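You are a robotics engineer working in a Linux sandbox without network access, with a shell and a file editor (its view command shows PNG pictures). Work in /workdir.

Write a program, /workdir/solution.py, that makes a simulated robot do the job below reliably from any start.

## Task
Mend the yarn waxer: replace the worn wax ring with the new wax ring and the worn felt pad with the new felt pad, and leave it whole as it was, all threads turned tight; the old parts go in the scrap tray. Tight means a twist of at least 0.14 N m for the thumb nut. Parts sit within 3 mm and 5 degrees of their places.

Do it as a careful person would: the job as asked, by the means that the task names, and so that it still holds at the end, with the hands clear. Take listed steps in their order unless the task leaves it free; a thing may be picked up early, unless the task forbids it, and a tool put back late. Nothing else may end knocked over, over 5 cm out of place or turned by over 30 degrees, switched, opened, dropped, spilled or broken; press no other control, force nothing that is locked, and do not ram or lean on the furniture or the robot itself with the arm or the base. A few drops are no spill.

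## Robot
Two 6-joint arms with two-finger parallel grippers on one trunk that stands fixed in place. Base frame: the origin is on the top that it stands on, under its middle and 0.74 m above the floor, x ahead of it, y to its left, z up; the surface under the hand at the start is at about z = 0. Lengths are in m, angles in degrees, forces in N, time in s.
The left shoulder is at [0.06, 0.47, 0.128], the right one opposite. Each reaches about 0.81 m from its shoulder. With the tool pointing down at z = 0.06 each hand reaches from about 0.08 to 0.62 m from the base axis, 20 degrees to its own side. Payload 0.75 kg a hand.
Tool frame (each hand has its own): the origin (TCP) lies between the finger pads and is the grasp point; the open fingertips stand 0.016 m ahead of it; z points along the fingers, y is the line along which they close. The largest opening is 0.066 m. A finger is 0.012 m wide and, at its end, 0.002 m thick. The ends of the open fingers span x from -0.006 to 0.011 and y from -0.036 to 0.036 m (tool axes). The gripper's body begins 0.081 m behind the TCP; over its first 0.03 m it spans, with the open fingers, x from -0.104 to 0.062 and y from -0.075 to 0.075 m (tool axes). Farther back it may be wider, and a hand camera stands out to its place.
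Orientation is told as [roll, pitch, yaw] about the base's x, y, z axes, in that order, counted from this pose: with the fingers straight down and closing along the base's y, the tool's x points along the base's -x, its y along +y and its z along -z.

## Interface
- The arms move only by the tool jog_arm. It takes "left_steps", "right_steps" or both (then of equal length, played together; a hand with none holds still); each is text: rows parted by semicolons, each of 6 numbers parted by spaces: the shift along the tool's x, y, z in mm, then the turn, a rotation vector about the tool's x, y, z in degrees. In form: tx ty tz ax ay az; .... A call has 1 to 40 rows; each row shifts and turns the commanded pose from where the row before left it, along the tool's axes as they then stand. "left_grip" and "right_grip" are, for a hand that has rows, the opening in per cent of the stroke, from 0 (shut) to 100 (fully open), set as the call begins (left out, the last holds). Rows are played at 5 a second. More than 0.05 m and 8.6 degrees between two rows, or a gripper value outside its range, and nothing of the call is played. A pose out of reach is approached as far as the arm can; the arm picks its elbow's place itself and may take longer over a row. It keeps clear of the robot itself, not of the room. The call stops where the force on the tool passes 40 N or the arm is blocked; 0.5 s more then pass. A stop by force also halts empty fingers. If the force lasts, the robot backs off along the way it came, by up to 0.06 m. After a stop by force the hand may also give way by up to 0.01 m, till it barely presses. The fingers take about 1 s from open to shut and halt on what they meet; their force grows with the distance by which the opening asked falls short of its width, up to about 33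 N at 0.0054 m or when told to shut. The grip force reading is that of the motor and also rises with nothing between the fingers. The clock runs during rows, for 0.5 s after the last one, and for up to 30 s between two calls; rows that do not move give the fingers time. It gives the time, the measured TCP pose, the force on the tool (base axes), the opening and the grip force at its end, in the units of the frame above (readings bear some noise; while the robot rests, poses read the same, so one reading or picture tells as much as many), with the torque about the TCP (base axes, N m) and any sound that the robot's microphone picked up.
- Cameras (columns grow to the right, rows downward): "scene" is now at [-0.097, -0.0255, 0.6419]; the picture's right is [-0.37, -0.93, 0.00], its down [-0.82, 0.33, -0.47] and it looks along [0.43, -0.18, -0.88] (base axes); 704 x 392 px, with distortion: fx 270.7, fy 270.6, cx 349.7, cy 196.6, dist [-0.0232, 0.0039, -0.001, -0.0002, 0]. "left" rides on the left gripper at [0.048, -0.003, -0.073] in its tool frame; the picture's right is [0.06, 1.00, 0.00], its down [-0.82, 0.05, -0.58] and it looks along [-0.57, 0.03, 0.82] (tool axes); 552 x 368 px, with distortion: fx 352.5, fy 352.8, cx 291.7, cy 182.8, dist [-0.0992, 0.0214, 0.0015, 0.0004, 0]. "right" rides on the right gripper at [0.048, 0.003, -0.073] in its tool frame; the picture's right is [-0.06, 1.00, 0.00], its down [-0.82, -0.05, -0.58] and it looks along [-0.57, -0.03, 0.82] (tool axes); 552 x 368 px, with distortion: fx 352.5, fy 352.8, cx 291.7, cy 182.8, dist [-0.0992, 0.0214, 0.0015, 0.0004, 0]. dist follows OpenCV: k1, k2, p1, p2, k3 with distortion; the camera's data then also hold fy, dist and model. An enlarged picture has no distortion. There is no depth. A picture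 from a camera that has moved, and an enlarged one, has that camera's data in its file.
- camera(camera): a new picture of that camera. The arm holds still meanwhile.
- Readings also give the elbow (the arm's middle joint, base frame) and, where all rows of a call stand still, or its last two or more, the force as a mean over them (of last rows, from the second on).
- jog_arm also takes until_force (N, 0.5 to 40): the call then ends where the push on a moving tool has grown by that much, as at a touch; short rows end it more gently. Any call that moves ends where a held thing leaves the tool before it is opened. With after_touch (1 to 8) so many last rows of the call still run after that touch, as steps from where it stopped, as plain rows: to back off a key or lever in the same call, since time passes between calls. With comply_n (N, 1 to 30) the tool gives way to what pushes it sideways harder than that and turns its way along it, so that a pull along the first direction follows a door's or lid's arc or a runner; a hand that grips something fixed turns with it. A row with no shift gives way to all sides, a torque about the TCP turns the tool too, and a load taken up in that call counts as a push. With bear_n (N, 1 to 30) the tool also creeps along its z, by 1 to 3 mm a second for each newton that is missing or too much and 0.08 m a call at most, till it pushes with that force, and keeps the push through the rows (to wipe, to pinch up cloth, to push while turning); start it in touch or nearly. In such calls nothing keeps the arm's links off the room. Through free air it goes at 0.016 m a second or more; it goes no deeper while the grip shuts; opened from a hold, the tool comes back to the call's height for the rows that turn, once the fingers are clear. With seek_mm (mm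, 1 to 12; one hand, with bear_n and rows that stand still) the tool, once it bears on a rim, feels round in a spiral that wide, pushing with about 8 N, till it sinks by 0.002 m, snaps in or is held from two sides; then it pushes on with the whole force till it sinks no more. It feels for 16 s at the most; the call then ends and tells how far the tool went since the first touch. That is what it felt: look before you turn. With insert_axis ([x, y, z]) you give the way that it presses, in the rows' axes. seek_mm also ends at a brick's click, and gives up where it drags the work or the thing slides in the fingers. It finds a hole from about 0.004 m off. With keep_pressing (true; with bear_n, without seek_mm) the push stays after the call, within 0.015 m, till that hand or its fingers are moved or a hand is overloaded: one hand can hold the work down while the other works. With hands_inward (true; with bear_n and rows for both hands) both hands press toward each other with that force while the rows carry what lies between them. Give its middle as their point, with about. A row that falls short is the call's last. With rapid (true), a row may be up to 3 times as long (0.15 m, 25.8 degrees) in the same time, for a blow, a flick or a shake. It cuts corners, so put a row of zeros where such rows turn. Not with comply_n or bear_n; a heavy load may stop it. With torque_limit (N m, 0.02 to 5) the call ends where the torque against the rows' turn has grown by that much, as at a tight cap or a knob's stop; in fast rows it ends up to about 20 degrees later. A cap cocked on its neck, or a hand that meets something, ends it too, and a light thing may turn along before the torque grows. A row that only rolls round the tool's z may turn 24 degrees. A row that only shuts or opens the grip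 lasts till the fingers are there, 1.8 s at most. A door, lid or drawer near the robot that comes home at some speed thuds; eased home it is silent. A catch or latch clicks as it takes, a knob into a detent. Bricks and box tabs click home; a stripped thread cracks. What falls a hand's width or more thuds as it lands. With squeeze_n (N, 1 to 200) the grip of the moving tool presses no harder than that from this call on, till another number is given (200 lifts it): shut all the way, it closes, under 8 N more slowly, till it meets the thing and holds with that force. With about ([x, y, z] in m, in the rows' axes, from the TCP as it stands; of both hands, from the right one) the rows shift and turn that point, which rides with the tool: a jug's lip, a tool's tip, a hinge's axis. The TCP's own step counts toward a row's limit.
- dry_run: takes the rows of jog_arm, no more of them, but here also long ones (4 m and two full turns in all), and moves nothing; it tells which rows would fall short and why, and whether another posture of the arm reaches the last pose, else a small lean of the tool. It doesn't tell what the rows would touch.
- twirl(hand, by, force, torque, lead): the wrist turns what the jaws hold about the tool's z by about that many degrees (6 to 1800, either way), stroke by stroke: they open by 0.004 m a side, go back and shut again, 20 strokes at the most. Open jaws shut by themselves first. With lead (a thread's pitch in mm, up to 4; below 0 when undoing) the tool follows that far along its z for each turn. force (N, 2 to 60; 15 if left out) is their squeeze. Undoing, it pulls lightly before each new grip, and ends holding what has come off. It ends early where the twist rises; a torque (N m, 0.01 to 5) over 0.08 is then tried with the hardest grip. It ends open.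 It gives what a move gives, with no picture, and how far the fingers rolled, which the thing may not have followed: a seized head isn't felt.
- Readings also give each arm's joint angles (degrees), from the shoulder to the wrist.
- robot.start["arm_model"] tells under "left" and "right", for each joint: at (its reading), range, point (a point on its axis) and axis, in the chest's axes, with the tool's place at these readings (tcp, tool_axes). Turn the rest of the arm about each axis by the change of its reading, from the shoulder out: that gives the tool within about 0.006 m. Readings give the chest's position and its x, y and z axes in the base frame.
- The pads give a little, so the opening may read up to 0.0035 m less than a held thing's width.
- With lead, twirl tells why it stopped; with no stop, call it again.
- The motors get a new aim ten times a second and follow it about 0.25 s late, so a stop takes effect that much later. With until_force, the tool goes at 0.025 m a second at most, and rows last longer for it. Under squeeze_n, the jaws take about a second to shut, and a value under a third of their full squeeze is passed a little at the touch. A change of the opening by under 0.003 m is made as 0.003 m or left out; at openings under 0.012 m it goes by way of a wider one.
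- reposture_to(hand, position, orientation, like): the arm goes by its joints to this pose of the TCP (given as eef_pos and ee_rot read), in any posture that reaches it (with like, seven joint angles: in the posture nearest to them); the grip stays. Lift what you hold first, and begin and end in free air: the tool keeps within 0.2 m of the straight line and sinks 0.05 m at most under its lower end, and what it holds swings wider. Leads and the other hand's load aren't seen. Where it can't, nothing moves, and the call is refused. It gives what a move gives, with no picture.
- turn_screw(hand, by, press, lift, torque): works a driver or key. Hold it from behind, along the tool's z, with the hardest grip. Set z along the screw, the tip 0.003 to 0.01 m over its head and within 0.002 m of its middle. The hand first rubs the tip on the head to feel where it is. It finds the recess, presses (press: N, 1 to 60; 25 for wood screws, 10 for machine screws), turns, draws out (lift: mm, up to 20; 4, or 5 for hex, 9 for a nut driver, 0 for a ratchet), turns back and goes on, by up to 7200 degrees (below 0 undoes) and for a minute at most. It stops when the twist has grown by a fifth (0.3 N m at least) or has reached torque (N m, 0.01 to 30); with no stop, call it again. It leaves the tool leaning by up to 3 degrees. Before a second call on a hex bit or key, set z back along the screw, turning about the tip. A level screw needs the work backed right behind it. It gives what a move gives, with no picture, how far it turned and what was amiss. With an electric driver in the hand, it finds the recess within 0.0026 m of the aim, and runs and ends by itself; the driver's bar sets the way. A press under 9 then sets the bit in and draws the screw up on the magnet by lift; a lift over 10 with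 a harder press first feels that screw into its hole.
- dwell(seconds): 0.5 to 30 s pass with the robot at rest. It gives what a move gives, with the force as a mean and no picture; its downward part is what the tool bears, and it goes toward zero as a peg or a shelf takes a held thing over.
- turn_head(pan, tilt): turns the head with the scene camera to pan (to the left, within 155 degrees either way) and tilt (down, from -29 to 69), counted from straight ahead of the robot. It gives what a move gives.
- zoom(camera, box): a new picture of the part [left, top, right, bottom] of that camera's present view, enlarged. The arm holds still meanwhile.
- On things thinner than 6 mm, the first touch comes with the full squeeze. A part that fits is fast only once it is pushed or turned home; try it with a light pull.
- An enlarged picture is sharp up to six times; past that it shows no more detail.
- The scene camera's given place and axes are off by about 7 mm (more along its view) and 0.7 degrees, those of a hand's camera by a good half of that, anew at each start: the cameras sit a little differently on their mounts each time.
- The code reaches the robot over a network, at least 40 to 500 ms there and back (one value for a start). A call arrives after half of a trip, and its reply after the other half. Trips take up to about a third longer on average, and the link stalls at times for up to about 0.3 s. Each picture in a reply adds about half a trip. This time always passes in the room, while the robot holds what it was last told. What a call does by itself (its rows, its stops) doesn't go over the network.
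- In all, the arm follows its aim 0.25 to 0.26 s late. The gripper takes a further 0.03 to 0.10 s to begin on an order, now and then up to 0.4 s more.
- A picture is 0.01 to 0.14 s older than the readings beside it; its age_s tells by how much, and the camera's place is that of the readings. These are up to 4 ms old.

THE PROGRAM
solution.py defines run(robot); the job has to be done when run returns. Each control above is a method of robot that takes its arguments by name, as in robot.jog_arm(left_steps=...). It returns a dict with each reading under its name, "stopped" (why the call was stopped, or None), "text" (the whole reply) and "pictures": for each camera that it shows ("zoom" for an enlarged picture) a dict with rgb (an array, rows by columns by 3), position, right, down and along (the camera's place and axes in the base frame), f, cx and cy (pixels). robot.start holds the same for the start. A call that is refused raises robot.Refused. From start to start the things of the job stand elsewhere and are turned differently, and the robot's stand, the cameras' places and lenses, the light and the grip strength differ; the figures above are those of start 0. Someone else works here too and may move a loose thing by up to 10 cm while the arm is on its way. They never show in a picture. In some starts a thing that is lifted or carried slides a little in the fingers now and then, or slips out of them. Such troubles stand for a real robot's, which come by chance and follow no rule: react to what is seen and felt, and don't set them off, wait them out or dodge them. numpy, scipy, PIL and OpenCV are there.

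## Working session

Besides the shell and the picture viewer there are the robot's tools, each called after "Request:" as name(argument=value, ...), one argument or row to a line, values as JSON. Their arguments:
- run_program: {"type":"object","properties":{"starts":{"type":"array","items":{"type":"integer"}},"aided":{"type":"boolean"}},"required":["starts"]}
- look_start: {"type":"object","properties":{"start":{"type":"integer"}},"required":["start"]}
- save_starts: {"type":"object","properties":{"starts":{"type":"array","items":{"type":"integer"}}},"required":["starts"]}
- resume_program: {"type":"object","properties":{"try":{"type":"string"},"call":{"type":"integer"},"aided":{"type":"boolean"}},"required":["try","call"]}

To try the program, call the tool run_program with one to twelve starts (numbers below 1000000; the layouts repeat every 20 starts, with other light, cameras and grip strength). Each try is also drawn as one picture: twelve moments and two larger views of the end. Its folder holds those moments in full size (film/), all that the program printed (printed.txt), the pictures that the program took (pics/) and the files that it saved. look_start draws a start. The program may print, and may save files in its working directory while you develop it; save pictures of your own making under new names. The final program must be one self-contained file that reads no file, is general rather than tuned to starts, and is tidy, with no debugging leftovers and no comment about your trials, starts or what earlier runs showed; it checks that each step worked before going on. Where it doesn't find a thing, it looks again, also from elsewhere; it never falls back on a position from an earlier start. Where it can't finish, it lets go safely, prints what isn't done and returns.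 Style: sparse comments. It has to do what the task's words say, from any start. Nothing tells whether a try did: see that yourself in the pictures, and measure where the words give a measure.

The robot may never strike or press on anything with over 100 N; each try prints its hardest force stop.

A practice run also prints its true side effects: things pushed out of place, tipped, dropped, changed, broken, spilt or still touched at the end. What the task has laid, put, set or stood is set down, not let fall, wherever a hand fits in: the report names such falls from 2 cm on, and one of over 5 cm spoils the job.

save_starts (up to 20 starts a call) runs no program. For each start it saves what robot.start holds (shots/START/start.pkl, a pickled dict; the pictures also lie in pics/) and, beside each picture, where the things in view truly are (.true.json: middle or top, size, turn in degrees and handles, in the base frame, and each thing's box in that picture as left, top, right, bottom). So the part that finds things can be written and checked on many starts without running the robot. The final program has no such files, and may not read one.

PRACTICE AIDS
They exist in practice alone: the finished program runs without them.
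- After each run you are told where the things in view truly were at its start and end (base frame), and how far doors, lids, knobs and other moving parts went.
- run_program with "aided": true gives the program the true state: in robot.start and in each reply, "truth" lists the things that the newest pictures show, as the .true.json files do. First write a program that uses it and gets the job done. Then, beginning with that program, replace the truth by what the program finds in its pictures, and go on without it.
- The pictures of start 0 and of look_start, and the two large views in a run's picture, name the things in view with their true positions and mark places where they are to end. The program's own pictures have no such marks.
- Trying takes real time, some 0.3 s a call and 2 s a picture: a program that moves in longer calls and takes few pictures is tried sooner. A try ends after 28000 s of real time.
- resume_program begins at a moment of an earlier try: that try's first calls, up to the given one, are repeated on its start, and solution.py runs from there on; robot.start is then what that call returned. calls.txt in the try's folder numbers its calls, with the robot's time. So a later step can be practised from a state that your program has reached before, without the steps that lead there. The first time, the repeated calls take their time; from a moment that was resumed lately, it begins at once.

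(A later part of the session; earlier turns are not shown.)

```bash
cd /workdir && wc -l src/*.py && cat src/k_job.py
```

```text
  105 src/a_geom.py
  134 src/b_arm.py
   41 src/c_shapes.py
  196 src/d_vision.py
   58 src/e_calib.py
   93 src/f_table.py
  138 src/g_parts.py
  188 src/h_hand.py
  172 src/i_bench.py
  192 src/j_handling.py
  365 src/k_job.py
 1682 total
PITCH = 1 * MM
STROKE_TURN = 168 * DEG
STROKE_RISE = PITCH * STROKE_TURN / (2 * np.pi)
THREAD = 6.5 * MM
SHOULDER = 96 * MM
TIGHT = 0.23


class Job(Handling):
    """The work on the waxer. Each step tells whether it is seen to be done, and else works toward that."""

    def __init__(self, robot):
        super().__init__(robot)
        self.tight, bench = False, self.bench
        park, scrap = (self.park, "take off the %s"), (self.scrap, "put the %s in the scrap tray")
        install, fasten = (self.install, "put on the %s"), (self.fasten, "turn the %s tight")
        check = (self.scrap, "see that the %s is still in the scrap tray")
        order = [(park, bench.nut), (park, bench.weight), (park, bench.disc), (scrap, bench.old_pad),
                 (scrap, bench.old_ring), (install, bench.ring), (install, bench.disc), (install, bench.pad),
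                 (install, bench.weight), (fasten, bench.nut), (check, bench.old_pad), (check, bench.old_ring)]
        self.steps = [(step, part, task) for (step, task), part in order]

    def get_bearings(self):
        for hand in self.hands:
            hand.withdraw()
            for yaw in np.radians([-20, 20, 0]):
                if hand.calibrate():
                    break
                hand.go(hand_pose(hand.pose[:3, 3], yaw))
        self.survey()
        for hand in (self.left, self.right):
            self.look_at_waxer(hand, back=0.11)
        self.survey()
        if norm((self.bench.waxer[:3, 3] - self.right.chain.shoulder)[:2]) > 0.525:
            self.right.pitch = -8 * DEG  # An arm that is stretched out straight moves in jerks.
        for part in (self.bench.ring, self.bench.pad):
            self.look_for(part)

    def over_spindle(self, hand, height):
        """The hand's pose that has the held part upright on the spindle's line, at this height."""
        now = hand.pose @ hand.hold
        return pose(turn(swing(now[:3, 2], UP)) @ now[:3, :3], apply(self.bench.waxer, height * UP)) @ inv(hand.hold)

    def held_height(self, hand):
        return (inv(self.bench.waxer) @ hand.pose @ hand.hold)[2, 3]

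    def slide(self, hand, end, force=12):
        """Takes the held part along the spindle in short steps. Tells whether it met something."""
        start = self.held_height(hand)
        heights = np.linspace(start, end, int(abs(end - start) / 0.012) + 2)[1:]
        return hand.glide(self.over_spindle(hand, 0), self.bench.waxer[:3, 2], heights, force)

    def take_hold(self, hand, part):
        """Grips the topmost part on the spindle."""
        bench = self.bench
        self.look_at_waxer(hand)
        yaw = hand.bearing(bench.waxer[:3, 3])
        T = bench.on_spindle(bench.stack[part], yaw)
        grasp = self.grasp(part, T, pitch=hand.pitch)
        hand.go(at_height(grasp, STUD_TOP + TIPS + 0.02))

        def measure(view):
            if not bench.sight_waxer(hand, view):
                raise Trouble("the waxer isn't where it was")
            return bench.on_spindle(bench.stack[part], yaw)
        self.close_on(hand, part, T, grasp, measure)

    def draw_off(self, hand):
        part = hand.part
        if self.slide(hand, STUD_TOP + 0.01, force=15) and self.slide(hand, STUD_TOP + 0.01, force=10):
            self.lower(hand)
            raise Trouble("the %s doesn't come off the spindle" % part.name)
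        del self.bench.stack[part]
        hand.look()

    def lower(self, hand):
        """Slides the held part down the spindle till it bears, and lets go there."""
        part = hand.part
        for force in (10, 14, 18):
            self.slide(hand, part.seat - 16 * MM, force)
            if self.held_height(hand) < part.seat + 3 * MM:
                break
        self.bench.stack[part] = max(part.seat, self.held_height(hand))
        hand.let_go()

    def fetch(self, part, hands, squarely=False):
        """Gets the part into one of these hands, by way of the table where need be."""
        bench = self.bench
        for _ in range(8):
            hand = self.holder(part)
            if hand in hands and (hand.holds_squarely() or not squarely):
                return hand
            if hand:
                self.set_down(hand, self.free_spots(part, {hand, self.right}))
            elif part is bench.nut and part in bench.stack:
                self.unscrew()
            elif part in bench.stack:
                self.take_hold(self.right, part)
                self.draw_off(self.right)
            else:
                plans = [(*self.plan_grasp(hand, part), hand) for hand in self.hands]
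                _, grasp, hand = max(plans, key=lambda p: p[0] + 2 * (p[2] is self.right) + 1.5 * (p[2] in hands))
                if grasp is None:
                    raise Trouble("the %s is out of reach" % part.name)
                self.pick(hand, part, grasp)
        raise Trouble("the %s can't be held squarely" % part.name)

    def bring_over_stud(self, hand):
        bench = self.bench
        for again in (False, True):
            if again:
                self.look_at_waxer(hand)
            level = hand_pose(bench.waxer[:3, 3] + SAFE_HEIGHT * UP, hand.bearing(bench.waxer[:3, 3]), hand.pitch)
            hand.travel(shifted(level, -level[:3, :3] @ hand.hold[:3, 3] * [1, 1, 0]))
            hand.go(self.over_spindle(hand, STUD_TOP + 0.018))
            view = hand.look()
            if not hand.holds_squarely():
                raise Trouble("the %s has shifted in the fingers" % hand.part.name)
            if bench.sight_waxer(hand, view):
                hand.glide(self.over_spindle(hand, 0), UP, STUD_TOP + np.array([0.012, 0.007, 0.003]))
                return
        raise Trouble("the waxer isn't where it was")

    def seek(self, hand):
        hand.command(hand.aim, rest=2, bear_n=5, seek_mm=3)
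        hand.check_hold()

    def put_on(self, hand):
        part = hand.part
        self.bring_over_stud(hand)
        hold, stuck = hand.hold, self.slide(hand, SHOULDER + MM if part.soft else SHOULDER - 7 * MM)
        if part.soft:
            expected = self.held_height(hand)
            hand.look()
            stuck = stuck or self.held_height(hand) > expected + 4 * MM
        elif stuck:
            self.seek(hand)
            stuck = self.slide(hand, SHOULDER - 7 * MM)
        if stuck and self.held_height(hand) > SHOULDER - 2 * MM:
            raise Trouble("the %s doesn't go on the spindle" % part.name)
        hand.hold = hold
        self.lower(hand)

    def stroke_middle(self):
        """The yaw about which the right hand has most room to turn the nut."""
        hand, room = self.right, self.bench.room(spindle=False)
        centre, points = apply(self.bench.waxer, 0.108 * UP), hand_underside(0.045)
        bearing = hand.bearing(centre)
        sweep = np.linspace(-0.5, 0.5, 13) * STROKE_TURN

        def merit(middle):
            rooms = [room.around(apply(hand_pose(centre, middle + yaw), points)) for yaw in sweep]
            return min(rooms) - abs(middle - bearing + 25 * DEG)
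        return max(bearing + np.arange(-60, 61, 10) * DEG, key=merit)

    def grip_nut(self, yaw):
        """Takes the nut on the stud with the last joint's axis on the spindle's."""
        hand, nut = self.right, self.bench.nut
        T = self.bench.on_spindle(self.bench.stack[nut], yaw)
        grasp = T @ pose(FINGERS_DOWN, (TIPS + nut.gap) * UP)
        if hand.pose[2, 3] > grasp[2, 3] + 0.01:
            hand.travel(backed(grasp, 0.032), opening=0.046)
            hand.glide(grasp, UP, (0.021, 0.006, 0))
        else:
            hand.open(0.042)
            hand.roll(hand.roll_at(hand.pose) - hand.roll_at(grasp), spin=22 * DEG)
        hand.settle(grasp, 1.4 * MM)
        hand.grip(nut)
        hold = inv(hand.pose) @ T
        hand.part, hand.hold = nut, shifted(hold, [0, -hold[1, 3], 0])

    def nut_lifts(self):
        """Tries the held nut with a light pull. A joint that sticks may let it rise only as the pull eases."""
        hand, start = self.right, self.right.pose
        for lift, force in ((5 * MM, 20), (0, 30)):
            hand.step(shifted(start, lift * UP), step=0.003, until_force=force)
            if hand.pose[2, 3] - start[2, 3] > 2.5 * MM:
                return True
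        return False

    def unscrew(self):
        hand, stack, nut = self.right, self.bench.stack, self.bench.nut
        self.look_at_waxer(hand)
        middle = self.stroke_middle()
        for stroke in range(24):
            self.grip_nut(middle - STROKE_TURN / 2)
            hand.roll(-STROKE_TURN, -STROKE_RISE, spin=(8 if stroke == 0 else 21) * DEG)
            stack[nut] = min(stack[nut] + STROKE_RISE, nut.seat + THREAD)
            if stack[nut] > nut.seat + THREAD - 0.6 * MM and self.nut_lifts():
                if not self.slide(hand, STUD_TOP + 0.01):
                    del stack[nut]
                    hand.look()
                    return
                self.slide(hand, stack[nut])
        raise Trouble("the thumb nut doesn't come off")

    def start_nut(self):
        hand, nut = self.fetch(self.bench.nut, [self.right], squarely=True), self.bench.nut
        self.bring_over_stud(hand)
        if self.slide(hand, nut.seat - 8 * MM, force=10) and self.held_height(hand) > STUD_TOP - 2 * MM:
            self.seek(hand)
        hand.look()
        if abs(self.held_height(hand) - nut.seat - THREAD) > 3 * MM or tilt_of(hand.pose @ hand.hold) > 8 * DEG:
            raise Trouble("the thumb nut doesn't go on the stud")
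        self.bench.stack[nut] = nut.seat + THREAD

    def screw_down(self):
        hand, stack, nut = self.right, self.bench.stack, self.bench.nut
        middle, idle = self.stroke_middle(), []
        for _ in range(24):
            self.grip_nut(middle + STROKE_TURN / 2)
            start = hand.roll_at(hand.pose)
            hand.step(shifted(hand.pose, -1 * MM * UP), until_force=8)
            stopped = hand.roll(STROKE_TURN - 30 * DEG, STROKE_RISE, torque_limit=0.12,
                                spin=(21 if stack[nut] > nut.seat + 2 * MM else 8) * DEG)
            stack[nut] = max(stack[nut] - PITCH * (start - hand.roll_at(hand.pose)) / (2 * np.pi), nut.seat)
            if not stopped and hand.twist > -0.16:
                idle.append(-hand.twist)
            elif self.tighten(friction=np.clip(np.median(idle or [0.04]), 0.02, 0.07)):
                self.tight = True
                hand.let_go()
                return
        raise Trouble("the thumb nut doesn't come tight")

    def tighten(self, friction):
        """Turns the nut on in small steps. Tells whether the twist rose to TIGHT, or nearly so before the grip gave."""
        twists = [0.0]
        while len(twists) < 19:
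            self.right.roll(2.5 * DEG, rest=1)
            twists.append(-self.right.twist - friction)
            if np.mean(twists[-2:]) > TIGHT or twists[-1] > TIGHT + 0.07:
                return True
        return np.convolve(twists, [0.5, 0.5]).max() > TIGHT - 0.04

    def park(self, part):
        """Sets a part aside. The worn felt would clamp the spindle in a grip, so it rides off on the disc."""
        bench = self.bench
        if part not in bench.loose:
            self.set_down(self.fetch(part, [self.right]), self.free_spots(part, [self.right]))
        if part is bench.disc:
            bench.forget(bench.old_pad)
            bench.loose[bench.old_pad] = shifted(bench.loose[part], part.height * UP)
        return True

    def look_into_tray(self):
        hand, bench = self.right, self.bench
        self.make_way_for(hand)
        view = hand.visit(bench.tray[:3, 3], 0.1)
        if not bench.sight_tray(view):
            self.survey()
        return view

    def scrap(self, part):
        bench = self.bench
        if bench.in_tray(part):
            score, T = bench.identify(self.look_into_tray(), part, part.middle(bench.loose[part]), 0.02)
            if score < SEEN:
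                raise Trouble("the %s can't be seen in the tray" % part.name)
            bench.loose[part] = T
            return bench.in_tray(part)
        hand = self.fetch(part, [self.right])
        self.look_into_tray()
        self.set_down(hand, apply(bench.tray, TRAY_SPOTS))

    def height_seen(self, part):
        """How far above its seat the part is seen on the spindle."""
        if not self.bench.find_on_spindle(self.look_at_waxer(self.right), part):
            raise Trouble("the %s can't be seen on the spindle" % part.name)
        return self.bench.stack[part] - part.seat

    def install(self, part):
        bench = self.bench
        if part not in bench.stack:
            above = bench.waxer[:3, 3] + (SAFE_HEIGHT + 0.04) * UP
            hands = self.hands if self.left.reaches(hand_pose(above, self.left.bearing(above))) else [self.right]
            self.put_on(self.fetch(part, hands, squarely=True))
        elif self.height_seen(part) > 2.5 * MM:
            self.take_hold(self.right, part)
            self.lower(self.right)
        else:
            bench.stack[part] = part.seat
            return True

    def fasten(self, nut):
        if nut not in self.bench.stack:
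            self.start_nut()
        elif self.height_seen(nut) < 2.5 * MM and self.tight:
            return True
        elif self.tight:
            self.tight = False
            self.unscrew()
            return False
        self.screw_down()

    def recover(self, part):
        """Gets the hands clear and looks at everything anew."""
        bench = self.bench
        hand = min(self.hands, key=lambda hand: norm(hand.pose[:2, 3] - bench.waxer[:2, 3]))
        last_seen = bench.loose[part][:3, 3] if part in bench.loose else hand.pose[:3, 3] * [1, 1, 0]
        if hand.part and part in bench.stack:
            hand.let_go()
        for hand in self.hands:
            if not hand.part and hand.width < 2 * part.radius + 0.01:
                hand.open(2 * part.radius + 0.012)
        bench.forget(part)
        self.survey()
        if not self.holder(part):
            self.look_for(part, last_seen)

    def manage(self, step, part):
        """Repeats a step till it is done, with a fresh look at everything after each trouble."""
        troubles, muddled = [], False
        for _ in range(24):
            try:
                if muddled:
                    self.recover(part)
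                muddled = False
                if step(part):
                    return
            except (Trouble, self.bench.robot.Refused) as trouble:
                print("Trouble:", trouble)
                troubles.append(str(trouble))
                muddled = True
                if troubles.count(troubles[-1]) > 5:
                    break
        raise Trouble("the %s can't be brought to its place" % part.name)

    def mend(self):
        for tries_left in (2, 1, 0):
            try:
                self.get_bearings()
                break
            except Trouble:
                if not tries_left:
                    raise
        while self.steps:
            self.manage(*self.steps[0][:2])
            self.steps.pop(0)

    def finish(self):
        """Sets down whatever is still held, and takes the hands clear."""
        for hand in sorted(self.hands, key=lambda hand: hand.pose[2, 3]):
            for _ in range(3):
                try:
                    if hand.part in self.bench.stack:
                        hand.let_go()
                    elif hand.part:
                        self.make_way_for(hand)
                        self.set_down(hand, self.free_spots(hand.part, [hand]))
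                    hand.withdraw()
                    break
                except (Trouble, self.bench.robot.Refused) as trouble:
                    print("Trouble:", trouble)


def run(robot):
    job = Job(robot)
    try:
        job.mend()
    except (Trouble, robot.Refused) as trouble:
        print("Giving up:", trouble)
    finally:
        job.finish()
        for _, part, task in job.steps:
            print("Not done:", task % part.name)
```

```bash
cd /workdir && cat src/j_handling.py
```

```text
HEAD_POSES = [(-5, 62), (-25, 58), (15, 58), (-5, 48)]
TRAY_SPOTS = np.array(list(product([-25, 25, -40, 40], [0, -15, 15], [TRAY_FLOOR / MM]))) * MM


class Handling:
    """Finding, taking and setting down parts."""

    def __init__(self, robot):
        self.bench = Bench(robot)
        self.right, self.left = self.hands = self.bench.hands
        self.misses = []

    def holder(self, part):
        return next((hand for hand in self.hands if hand.part is part), None)

    def make_way_for(self, hand):
        (self.left if hand is self.right else self.right).withdraw()

    def survey(self):
        for hand in self.hands:
            hand.withdraw()
        if self.bench.head and self.bench.survey():
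            return
        for pan, tilt in HEAD_POSES:
            self.bench.aim_head(pan, tilt)
            if self.bench.survey():
                return
        raise Trouble("the waxer and the tray can't be seen")

    def look_at_waxer(self, hand, back=0.07):
        self.make_way_for(hand)
        for attempt, side in enumerate(np.radians([0, 0, 40])):
            if attempt == 1:
                self.survey()
            view = hand.visit(self.bench.waxer[:3, 3], 0.18 if hand.part else back, side)
            if self.bench.sight_waxer(hand, view):
                return view
        raise Trouble("the waxer can't be made out from near")

    def look_for(self, part, last_seen=None):
        """Finds a part anew: from the head, then with the hands' cameras as long as there is doubt."""
        bench = self.bench
        bench.forget(part)
        if bench.find_on_spindle(bench.close_up, part):
            return
        score, T = self.spot(part, bench.overview)
        targets = [T[:3, 3] if score > SEEN else None, last_seen]
        targets += [place[:3, 3] for place in (bench.waxer, bench.board, bench.tray)]
        for side, target in product(np.radians([0, 60]), [target for target in targets if target is not None]):
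            if score > SURE:
                break
            hand = self.left if target[1] > 0.04 else self.right
            self.make_way_for(hand)
            view = hand.visit(target, 0.1, side)
            if bench.sight_waxer(hand, view) and bench.find_on_spindle(view, part):
                return
            score, T = max((score, T), self.spot(part, view), key=first)
        if score < SEEN:
            raise Trouble("the %s can't be found" % part.name)
        point = part.middle(T)
        bench.loose[part] = part.resting(point * [1, 1, 0] + bench.floor(part)[cell_of(point)] * UP, rotvec(T[:3, :3]))

    def spot(self, part, view):
        """The score and pose of what is most like the part in a view.

        Places where a hand has missed it count for less, and so does a shape seen edge on, which any rim can mimic.
        """
        bench, found = self.bench, [(0.0, np.eye(4))]
        for point in bench.likely_places(view, part):
            near = bench.zoom(point + slab(0.05, 0.05, -0.01, 0.02, 0.005)) if view is bench.overview else view
            score, T = bench.identify(near, part, point, 0.015)
            score -= 0.15 * sum(p is part and norm(q - point) < 0.025 for p, q in self.misses)
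            score -= max(0, 0.25 - abs(T[:3, 2] @ unit(part.middle(T) - near.pose[:3, 3])))
            found.append((score * bench.vacant(part, part.middle(T)), T))
            if found[-1][0] > 2 * SEEN:
                break
        return max(found, key=first)

    @staticmethod
    def grasp(part, T, yaw=0.0, pitch=0.0):
        """The hand's pose that has the part at T across a diameter, with the fingertips just clear of its underside."""
        depth = part.height / 2 - part.gap + 3 * MM * abs(np.sin(pitch))
        return T @ hand_pose(part.height / 2 * UP, yaw, pitch) @ upright([-TIP_MIDDLE, 0, depth - TIPS])

    @staticmethod
    def best_pose(hand, room, choices, points):
        """The merit and the pose of the best (cost, pose) within reach, by the room that these tool points have."""
        found = [(-np.inf, None)]
        for cost, T in choices:
            if tilt_of(T, -UP) < 46 * DEG and hand.reaches(T) and hand.reaches(at_height(T, SAFE_HEIGHT)):
                found.append(((room.around(apply(T, points)) or -5) - 0.6 * abs(hand.roll_at(T)) - cost, T))
        return max(found, key=first)

    def plan_grasp(self, hand, part):
        """The merit and the pose of the best grasp: square to the part where there is room, else leaning."""
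        T, choices = self.bench.loose[part], []
        floor = apply(T, part.solid)[:, 2].min()
        pitches = [-30, 30, -42, 42] + [-55, 55, -90, 90, -140, 140] * (tilt_of(T) > 7 * DEG)
        for yaw, pitch in product(YAWS, [hand.pitch, *np.radians(pitches)]):
            grasp = lifted_clear(self.grasp(part, T, yaw, pitch), 2 * part.radius, floor + 1.5 * MM)
            cost = (2 + 3 * abs(pitch)) * (pitch != hand.pitch) + 12 * abs(grasp[2, 1]) + tilt_of(grasp, -UP)
            choices.append((cost, grasp))
        return self.best_pose(hand, self.bench.room(but=part), choices, hand_underside(2 * part.radius + 0.016))

    def close_on(self, hand, part, T, grasp, measure):
        """Takes hold of the part at T. measure(view) gives its pose once more, from just above it."""
        hold = inv(grasp) @ T
        clear = TIPS - apply(hold, part.solid)[:, 2].min() + 4 * MM
        hand.go(backed(grasp, clear + 8 * MM), opening=2 * part.radius + 0.016)
        T = measure(hand.look())
        grasp = T @ inv(hold)
        if hand.glide(grasp, -grasp[:3, 2], (clear, 5 * MM, 0)) and norm(twist_to(hand.pose, grasp)[:3]) > 2.5 * MM:
            raise Trouble("the fingers met something beside the %s" % part.name)
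        hand.settle(grasp, 1.6 * MM)
        hand.grip(part)
        hold = inv(hand.pose) @ T
        hand.part, hand.hold = part, shifted(hold, [0, -part.middle(hold)[1], 0])

    def pick(self, hand, part, grasp):
        bench = self.bench
        self.make_way_for(hand)
        hand.travel(backed(grasp, 0.055, 0.02), opening=hand.STROKE)
        point = part.middle(bench.loose[part])
        score, T = bench.identify(hand.look(), part, point, 0.025)
        if score < SEEN:
            self.misses.append((part, point))
            raise Trouble("the %s isn't where it was" % part.name)
        bench.loose[part] = T
        _, grasp = self.plan_grasp(hand, part)
        if grasp is None:
            return
        if norm(twist_to(hand.pose, grasp)[3:]) > 20 * DEG:
            hand.travel(backed(grasp, 0.055))

        def measure(view):
            score, near = part.find(view, [T], 8 * MM, 4 * MM, 3 * MM, (1 if tilt_of(T) < 7 * DEG else 4) * DEG)
            if score < SEEN:
                raise Trouble("the %s isn't where it was" % part.name)
            return near
        self.close_on(hand, part, T, grasp, measure)
        del bench.loose[part]
        hand.go(shifted(hand.pose, 0.02 * UP), step=0.01)
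        hand.look()

    def free_spots(self, part, hands):
        """Places on bare wood or on the board where these hands can set the part down and take it up."""
        bench = self.bench
        heights, points = bench.heights(but=part), hand_underside(2 * part.radius + 0.016)
        room, margin = Room(heights), part.radius + 0.012
        board = cells_in(bench.board, BOARD_HALF - margin) & (grown(heights > BOARD_TOP + MM, margin) == 0)
        usable = (board | (grown(~bench.wood | (heights > 0), margin) == 0)) & (CELLS[..., 0] > 0.05)
        for hand in hands:
            usable &= cells_near(hand.chain.shoulder, 0.535) & ~cells_near(hand.chain.shoulder, 0.25)
        spots = np.dstack([CELLS, heights])[::4, ::4][usable[::4, ::4]]
        merit = -8 * np.linalg.norm(spots - bench.waxer[:3, 3], axis=1) - 1.0 * (spots[:, 2] > 0)
        open_air = cv2.distanceTransform(np.uint8(bench.heights(spindle=False) < 0.1), cv2.DIST_L2, 3) * CELL
        merit += 12 * np.minimum(open_air[cell_of(spots)], 0.16)
        if len(hands) == 1:
            merit -= 3 * (np.linalg.norm(spots - self.left.chain.shoulder, axis=1) < 0.6)
        for hand in hands:
            bearing = np.arctan2(*(spots - hand.chain.shoulder).T[1::-1])
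            merit += np.max([room.around(apply(self.grasp(part, np.eye(4), yaw), points) + spots[:, None])
                             - 0.6 * abs(wrap(yaw - bearing)) for yaw in YAWS[::2]], axis=0)
        return spots[np.argsort(-merit)[:3]]

    def set_down(self, hand, spots):
        """Sets the held part down on the best of these spots, as flat as a lean of the hand can make it."""
        bench, part = self.bench, hand.part

        def over(spot, yaw):
            lean = swing(hand.hold[:3, 2], -UP)
            T = pose(turn(yaw * UP) @ FINGERS_DOWN @ turn(unit(lean) * min(norm(lean), 39 * DEG)), np.zeros(3))
            held = T @ hand.hold
            T = shifted(T, part.middle(part.resting(spot, rotvec(held[:3, :3]))) - part.middle(held))
            return lifted_clear(T, hand.width, spot[2])

        choices = [(0.02 * i, over(spot, yaw)) for i, spot in enumerate(spots) for yaw in YAWS]
        points = np.vstack([hand_underside(2 * part.radius + 0.012), apply(hand.hold, part.solid)])
        _, goal = self.best_pose(hand, bench.room(but=part), choices, points)
        if goal is None:
            raise Trouble("there is no place for the %s" % part.name)
        spot = min(spots, key=lambda spot: norm(spot - part.middle(goal @ hand.hold)))
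        hand.travel(shifted(goal, 0.035 * UP))
        hand.look()
        goal = over(spot, yaw_of(goal))
        touched = hand.glide(goal, UP, np.array([14, 4, -8, -18]) * MM, force=10)
        if not touched or hand.pose[2, 3] > goal[2, 3] + 8 * MM:
            raise Trouble("the place for the %s isn't clear" % part.name)
        bench.loose[part] = upright(part.middle(hand.pose @ hand.hold) * [1, 1, 0] + spot[2] * UP)
        if part.soft:  # Felt yields till the fingertips bear, and these would drag the tray along as they open.
            hand.move(shifted(hand.pose, 2 * MM * UP))
        hand.let_go()
```

```bash
cd /workdir && cat src/a_geom.py src/b_arm.py src/h_hand.py
```

```text
"""Mend the yarn waxer: swap its wax ring and felt pad, and put it together again."""
from functools import cached_property, lru_cache
from itertools import product
from operator import itemgetter

import cv2
import numpy as np
from scipy.spatial.transform import Rotation

MM = 0.001
DEG = np.pi / 180
UP = np.array([0.0, 0.0, 1.0])
FINGERS_DOWN = np.diag([-1.0, 1.0, -1.0])
first = itemgetter(0)


class Trouble(Exception):
    """A step did not work."""


def pose(R, t):
    T = np.eye(4)
    T[:3, :3], T[:3, 3] = R, t
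    return T


def inv(T):
    return pose(T[:3, :3].T, -T[:3, :3].T @ T[:3, 3])


def apply(T, points):
    return np.asarray(points, float) @ T[:3, :3].T + T[:3, 3]


def turn(vector):
    return Rotation.from_rotvec(vector).as_matrix()


def rotvec(R):
    return Rotation.from_matrix(R).as_rotvec()


def norm(v):
    return float(np.linalg.norm(v))


def unit(v):
    return np.asarray(v, float) / (norm(v) + 1e-12)


def skew(v):
    return np.cross(np.eye(3), v)


def nudged(T, twist):
    """T turned about its own origin by twist[3:] and shifted by twist[:3], in the outer axes."""
    return pose(turn(twist[3:]) @ T[:3, :3], T[:3, 3] + twist[:3])


def twist_to(T, goal):
    return np.r_[goal[:3, 3] - T[:3, 3], rotvec(goal[:3, :3] @ T[:3, :3].T)]


def shifted(T, shift):
    return pose(T[:3, :3], T[:3, 3] + shift)


def turned(T, point, vector):
    """T turned about a point."""
    return pose(turn(vector), point) @ shifted(T, -point)


def at_height(T, z):
    return shifted(T, (z - T[2, 3]) * UP)


def upright(position, yaw=0.0):
    return pose(turn(yaw * UP), position)


def hand_pose(position, yaw, pitch=0.0):
    return pose(turn(yaw * UP) @ FINGERS_DOWN @ turn([0, pitch, 0]), position)


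def yaw_of(T):
    return float(np.arctan2(-T[0, 1], T[1, 1]))


def tilt_of(T, axis=UP):
    return float(np.arccos(np.clip(T[:3, 2] @ axis, -1, 1)))


def swing(a, b):
    """The shortest turn that takes direction a to direction b, as a rotation vector."""
    axis = np.cross(a, b)
    return unit(axis) * np.arctan2(norm(axis), np.dot(a, b))


def heading(yaw):
    return np.array([np.cos(yaw), np.sin(yaw), 0.0])


def wrap(angle, period=2 * np.pi):
    return (angle + period / 2) % period - period / 2

JOINTS = [0, 1, 3, 4, 5, 6]


class Kinematics:
    def __init__(self, start, side):
        model, chest = start["arm_model"][side], np.array(start["chest position"])
        self.home = np.radians(model["at"])[JOINTS]
        self.points = np.array(model["point"])[JOINTS] + chest
        self.axes = np.array([unit(model["axis"][j]) for j in JOINTS])
        R = Rotation.from_matrix(np.array(model["tool_axes"]).T).as_matrix()
        self.tool = pose(R, model["tcp"] + chest)
        self.shoulder, self.wrist = self.points[1], apply(inv(self.tool), self.points[4])
        self.span = norm(self.points[2] - self.points[1]) + norm(self.points[4] - self.points[2])

    def links(self, q):
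        T, axes, points = np.eye(4), [], []
        for axis, point, R in zip(self.axes, self.points, turn(self.axes * (q - self.home)[:, None])):
            axes.append(T[:3, :3] @ axis)
            points.append(apply(T, point))
            T = T @ pose(R, point - R @ point)
        return T @ self.tool, np.array(axes), np.array(points)

    def forward(self, q):
        """The tool's pose and its Jacobian."""
        T, axes, points = self.links(q)
        return T, np.vstack([np.cross(axes, T[:3, 3] - points).T, axes.T])

    def solve(self, goal, q):
        q = np.array(q, float)
        for _ in range(40):
            T, J = self.forward(q)
            step = np.linalg.solve(J.T @ J + 1e-6 * np.eye(6), J.T @ twist_to(T, goal))
            size = abs(step).max()
            q += step * min(1.0, 0.3 / (size + 1e-12))
            if size < 1e-6:
                break
        return q


class Arm:
    """An arm whose readings are off by joint offsets and whose joints stick within a band round their aim."""
    STROKE = 0.0661
    LEVERS = np.array([0.45, 0.45, 0.35, 0.2, 0.2, 0.02])
    BANDS = np.array([0.17, 0.62, 0.42, 0.25, 0.22, 0.2]) * DEG

    def __init__(self, robot, side, error):
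        self.robot, self.side, self.error = robot, side, error
        self.chain = Kinematics(robot.start, side)
        self.note(robot.start)
        self.aim, self.strain = self.read, np.zeros(6)

    def note(self, reply):
        R = Rotation.from_euler("xyz", reply[self.side + "_ee_rot"], degrees=True).as_matrix()
        self.read = pose(R @ FINGERS_DOWN, reply[self.side + "_eef_pos"])
        self.q = self.chain.solve(self.read, np.radians(reply[self.side + "_joint angles"])[JOINTS])
        self.width = reply[self.side + "_gripper_width"]
        self.force = np.array(reply[self.side + "_ft_force"])
        self.twist = float(np.dot(reply[self.side + "_wrist_torque"], self.read[:3, 2]))

    @property
    def pose(self):
        """Where the hand truly is."""
        return self.chain.forward(self.q + self.error[:6])[0] @ nudged(np.eye(4), self.error[6:])

    @property
    def lag(self):
        return np.clip(self.chain.solve(self.aim, self.q) - self.q, -2.5 * DEG, 2.5 * DEG)

    def joints_for(self, goal):
        return self.chain.solve(goal @ inv(nudged(np.eye(4), self.error[6:])), self.q) - self.error[:6]

    def joint_way(self, start, q):
        """How the joints run at the end of a straight way from the pose start to q."""
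        T, J = self.chain.forward(q)
        return np.linalg.solve(J.T @ J + 1e-6 * np.eye(6), J.T @ twist_to(start, T))

    def bearing(self, point):
        return np.arctan2(*(point - self.chain.shoulder)[1::-1])

    def roll_at(self, T):
        return wrap(yaw_of(T) - self.bearing(apply(T, self.chain.wrist)))

    def reaches(self, T):
        palm, wrist = apply(T, [-0.07 * UP, self.chain.wrist]) - self.chain.shoulder
        roll, out = abs(self.roll_at(T)), norm(wrist[:2])
        nearest = 0.155 if roll < 30 * DEG or T[2, 3] > 0.14 else 0.19
        if min(norm(palm[:2]), out) < nearest or norm(wrist) > self.chain.span - 0.014 or roll > 150 * DEG:
            return False
        slope = np.arctan2(wrist[2], out) - np.arccos(norm(wrist) / self.chain.span)
        forearm = np.cos(slope) * unit(wrist * [1, 1, 0]) + np.sin(slope) * UP
        return forearm @ T[:3, 2] > np.cos(100 * DEG)

    def command(self, aim, step=0.03, spin=7 * DEG, rest=0, opening=None, **options):
        """Moves the commanded pose straight to aim, and returns why it stopped short, if it did."""
        twist = twist_to(self.aim, aim)
        count = int(np.clip(np.ceil(max(norm(twist[:3]) / step, norm(twist[3:]) / spin)), 1, 40 - rest))
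        rows, T = [], self.aim
        for _ in range(count):
            rows.append(np.r_[twist[:3] @ T[:3, :3] / MM, twist[3:] @ T[:3, :3] / DEG] / count)
            T = nudged(T, twist / count)
        rows += [np.zeros(6)] * rest
        options[self.side + "_steps"] = "; ".join(" ".join("%.4f" % v for v in row) for row in rows)
        if opening is not None:
            options[self.side + "_grip"] = float(np.clip(100 * opening / self.STROKE, 0, 100))
        before, lag = self.read, self.lag
        reply = self.robot.jog_arm(**options)
        self.note(reply)
        if reply["stopped"]:
            self.aim, self.strain = self.read, np.zeros(6)
        else:
            self.aim, went = aim, self.joint_way(before, self.q)
            self.strain = np.clip(self.strain + (self.lag - lag) / self.BANDS + went / (0.4 * DEG), -1, 1)
        return reply["stopped"]

    def move(self, goal, **options):
        """Heads for goal. The aim of a joint that has to set off or turn back first crosses that joint's band."""
        q = self.joints_for(goal)
        way = self.joint_way(self.read, q)
        share = np.clip(abs(way) * self.LEVERS / (2.5 * MM), 0, 1)
        lead = self.lag + share * (np.sign(way) - self.strain) * self.BANDS - 0.3 * (1 - share) * (q - self.q)
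        return self.command(self.chain.forward(q + lead)[0], **options)

    def settle(self, goal, within):
        for _ in range(3):
            if norm(twist_to(self.pose, goal) * [1, 1, 1, 0.06, 0.06, 0.02]) > within:
                self.move(goal)

    def roll(self, angle, advance=0.0, **options):
        """Turns the last joint alone, while the hand goes along its axis by advance."""
        steps = int(np.ceil(abs(angle) / (170 * DEG)))
        for _ in range(steps):
            stopped = self.command(self.aim @ upright(advance / steps * UP, angle / steps), **options)
            if stopped:
                return stopped
SAFE_HEIGHT = 0.155
SEEN, SURE = 0.4, 0.65
YAWS = np.arange(-180, 180, 15) * DEG


def backed(T, up, back=0.0):
    return T @ upright([back, 0, -up])


def lifted_clear(T, opening, floor):
    """The hand's pose T, raised as far as it takes to keep the fingers off the floor."""
    return shifted(T, max(0, floor - apply(T, np.vstack(fingers(opening)))[:, 2].min()) * UP)


class Hand(Arm):
    """An arm with its camera and the part that it holds.

    hold is that part's pose in the tool frame. pitch is the lean with which the hand takes parts by choice.
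    """
    BODY = hand_underside(Arm.STROKE)

    def __init__(self, robot, side, error):
        super().__init__(robot, side, error)
        self.told_mount = self.mount = inv(self.read) @ View(robot.start["pictures"][side]).pose
        self.part, self.hold, self.pitch = None, None, 0.0
        self.room = Room(np.zeros(CELLS.shape[:2]))

    def camera(self):
        return self.pose @ self.mount

    def picture(self):
        view = View(self.robot.camera(camera=self.side)["pictures"][self.side])
        self.read = view.pose @ inv(self.told_mount)
        self.q = self.chain.solve(self.read, self.q)
        view.pose = self.camera()
        return view

    def calibrate(self):
        mount, share = find_mount(self.picture(), self.pose, self.width)
        if share > 0.6:
            self.mount = mount
        return share > 0.85

    def look(self):
        """A view with the fingers and the held part screened off, from which that part's hold is measured anew."""
        view = self.picture()
        for finger in fingers(self.width + (2 * MM if self.part else 0)):
            view.screen(apply(self.pose, finger))
        if self.part:
            self.measure_hold(view)
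            view.screen(apply(self.pose @ self.hold, self.part.solid))
        return view

    def measure_hold(self, view):
        part, T = self.part, self.pose @ self.hold
        poses = [turned(shifted(T, sunk * self.pose[:3, 2]), part.middle(T), pitch * self.pose[:3, 1])
                 for sunk, pitch in product([0, -5 * MM, 5 * MM], np.radians([0, -15, 15, -30, 30]))]
        slid = part.find(view, poses, 8 * MM, 5 * MM, 4 * MM, 8 * DEG)
        kept = part.find(view, [T], 2 * MM, 2 * MM, 1.5 * MM, 2 * DEG)
        score, T = slid if slid[0] > kept[0] + (0.4 if part.faint else 0.12) else kept
        if score > SEEN:
            self.hold = inv(self.pose) @ T

    def holds_squarely(self):
        x, _, z = self.hold[:3, 3]
        tilt = tilt_of(hand_pose(np.zeros(3), 0, self.pitch) @ self.hold)
        return tilt < 12 * DEG and abs(x) < 0.01 and -2 * MM < z - TIPS < self.part.height

    def check_hold(self):
        part = self.part
        if part and self.width < 1.2 * part.radius:
            self.part = None
            raise Trouble("the %s slipped out of the fingers" % part.name)

    def solids(self):
        """Convex solids that hold the hand and the arm."""
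        elbow, wrist = self.chain.links(self.q)[2][[2, 4]]
        ball = slab(0.055, 0.055, -0.055, 0.055, 0.03)
        hand = np.vstack([self.BODY, grid(0.085, 0.075, -0.14, 0.1) - [0.02, 0, 0]])
        return [apply(self.pose, hand)] + [np.vstack([ball + a, ball + b]) for a, b in (
            (wrist, apply(self.pose, -0.14 * UP)), (wrist, elbow), (elbow, self.chain.shoulder))]

    def step(self, goal, **options):
        """Heads for goal, minding the held part. Tells whether the hand met something."""
        for _ in range(6):
            stopped = self.move(goal, **options) or ""
            self.check_hold()
            if "left the tool" not in stopped:
                return bool(stopped)
        return False

    def go(self, goal, **options):
        if goal[2, 3] < min(SAFE_HEIGHT, self.pose[2, 3]) - 5 * MM:
            options.update(until_force=20, step=0.01)
        for _ in range(2):
            if not self.step(goal, **options) or norm(twist_to(self.pose, goal)[:3]) < 4 * MM:
                return
            options = dict(until_force=15, step=0.01)
        raise Trouble("the %s hand met something on its way" % self.side)

    def glide(self, goal, up, heights, force=12):
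        """Goes along up, each step making good the last one's miss, till it touches. Tells whether it did.

        The joints' friction stops calls too, so a stop counts only where a second try gets no further.
        """
        way = up * np.sign(twist_to(self.pose, goal)[:3] @ up + heights[-1])
        for height in heights:
            aim, left, stopped = shifted(goal, height * up), np.inf, True
            aim = shifted(aim, max(0, twist_to(aim, self.pose)[:3] @ way) * way)
            while stopped and left > 1.5 * MM:
                stopped = self.step(aim, step=0.005, until_force=force)
                before, left = left, twist_to(self.pose, aim)[:3] @ way
                if self.force @ way < -force or (stopped and left > before - 1.5 * MM):
                    return True
        return False

    def rise(self):
        if self.pose[2, 3] < SAFE_HEIGHT - 8 * MM:
            self.go(at_height(self.pose, SAFE_HEIGHT), step=0.02)

    def clearance(self, *poses):
        """The room that the hand has on straight ways through these poses."""
        way = [nudged(a, share * twist_to(a, b)) for a, b in zip(poses, poses[1:]) for share in np.linspace(0, 1, 7)]
        return np.mean([min(4, self.room.around(apply(T, self.BODY))) for T in way or poses])

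    def travel(self, goal, **options):
        """Goes up, across and round what stands tall, and down to goal."""
        self.rise()
        start, above = self.pose, at_height(goal, max(goal[2, 3], SAFE_HEIGHT))
        rolls = [self.roll_at(start), self.roll_at(above)]
        points = (start[:3, 3] + above[:3, 3]) / 2 - np.outer([0, 0.05, 0.1], [1, 0, 0])
        vias = [hand_pose(point, self.bearing(point) + np.mean(rolls)) for point in points]
        vias = vias[:1] + [T for T in vias[1:] if self.reaches(T)]
        choice = np.argmax([self.clearance(start, T, above) - 0.3 * i for i, T in enumerate(vias)])
        if choice or abs(rolls[1] - rolls[0]) > 90 * DEG:
            self.go(vias[choice])
        self.go(above, **options)
        if above[2, 3] > goal[2, 3] + MM:
            self.go(goal)

    def withdraw(self):
        goal = hand_pose([0.3, self.chain.shoulder[1], 0.21], 0)
        if norm(twist_to(self.pose, goal)[:3]) > 0.02:
            self.travel(goal)

    def visit(self, target, back, side=0.0):
        """Looks at target from about that far short of it, and from that far round to the side."""
        def vantage(far, angle):
            yaw = self.bearing(target) + side + angle
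            T = at_height(hand_pose(target - far * heading(yaw), yaw), SAFE_HEIGHT + 4 * MM)
            cost = 40 * (far - back) + abs(angle) + 40 * max(0, abs(T[1, 3]) - 0.5)
            return (self.clearance(T) - cost if self.reaches(T) else -np.inf), T
        merit, T = max((vantage(*choice) for choice in product(back + np.arange(0, 0.25, 0.02), YAWS)), key=first)
        if merit == -np.inf:
            raise Trouble("the %s hand can't get near enough to look" % self.side)
        self.travel(T, opening=None if self.part else self.STROKE)
        return self.look()

    def shut(self, squeeze):
        for _ in range(2):
            if not self.command(self.aim, rest=4 if squeeze < 8 else 2, opening=0, squeeze_n=squeeze):
                return

    def grip(self, part):
        """Shuts the fingers on the part. Felt has to give a little, but not so much that its hole closes."""
        for attempt, share in enumerate((1, 1.15, 0.95, 1.3, 1.6)):
            if attempt:
                self.open(2 * part.radius + (6 + attempt) * MM)
            self.shut(share * part.squeeze)
            dent = 2 * part.radius - self.width
            if not part.soft or 1.7 * MM < dent < part.squeeze * (2.1 + attempt / 2) * MM:
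                break
            if dent < 0:  # The fingertips are dragging on the table.
                self.move(shifted(self.pose, 1 * MM * UP))
        if not -2 * MM < dent < (11 if part.soft else 6) * MM:
            raise Trouble("the fingers missed the %s" % part.name)

    def open(self, opening):
        self.part = None
        self.command(self.aim, rest=1, opening=opening)

    def let_go(self):
        """Takes back any push first, or the hand would spring as it opens."""
        self.command(self.read)
        self.strain = np.zeros(6)
        self.open(2 * self.part.radius + 0.012)
        self.go(backed(self.pose, 0.02), step=0.01)
        self.rise()
```

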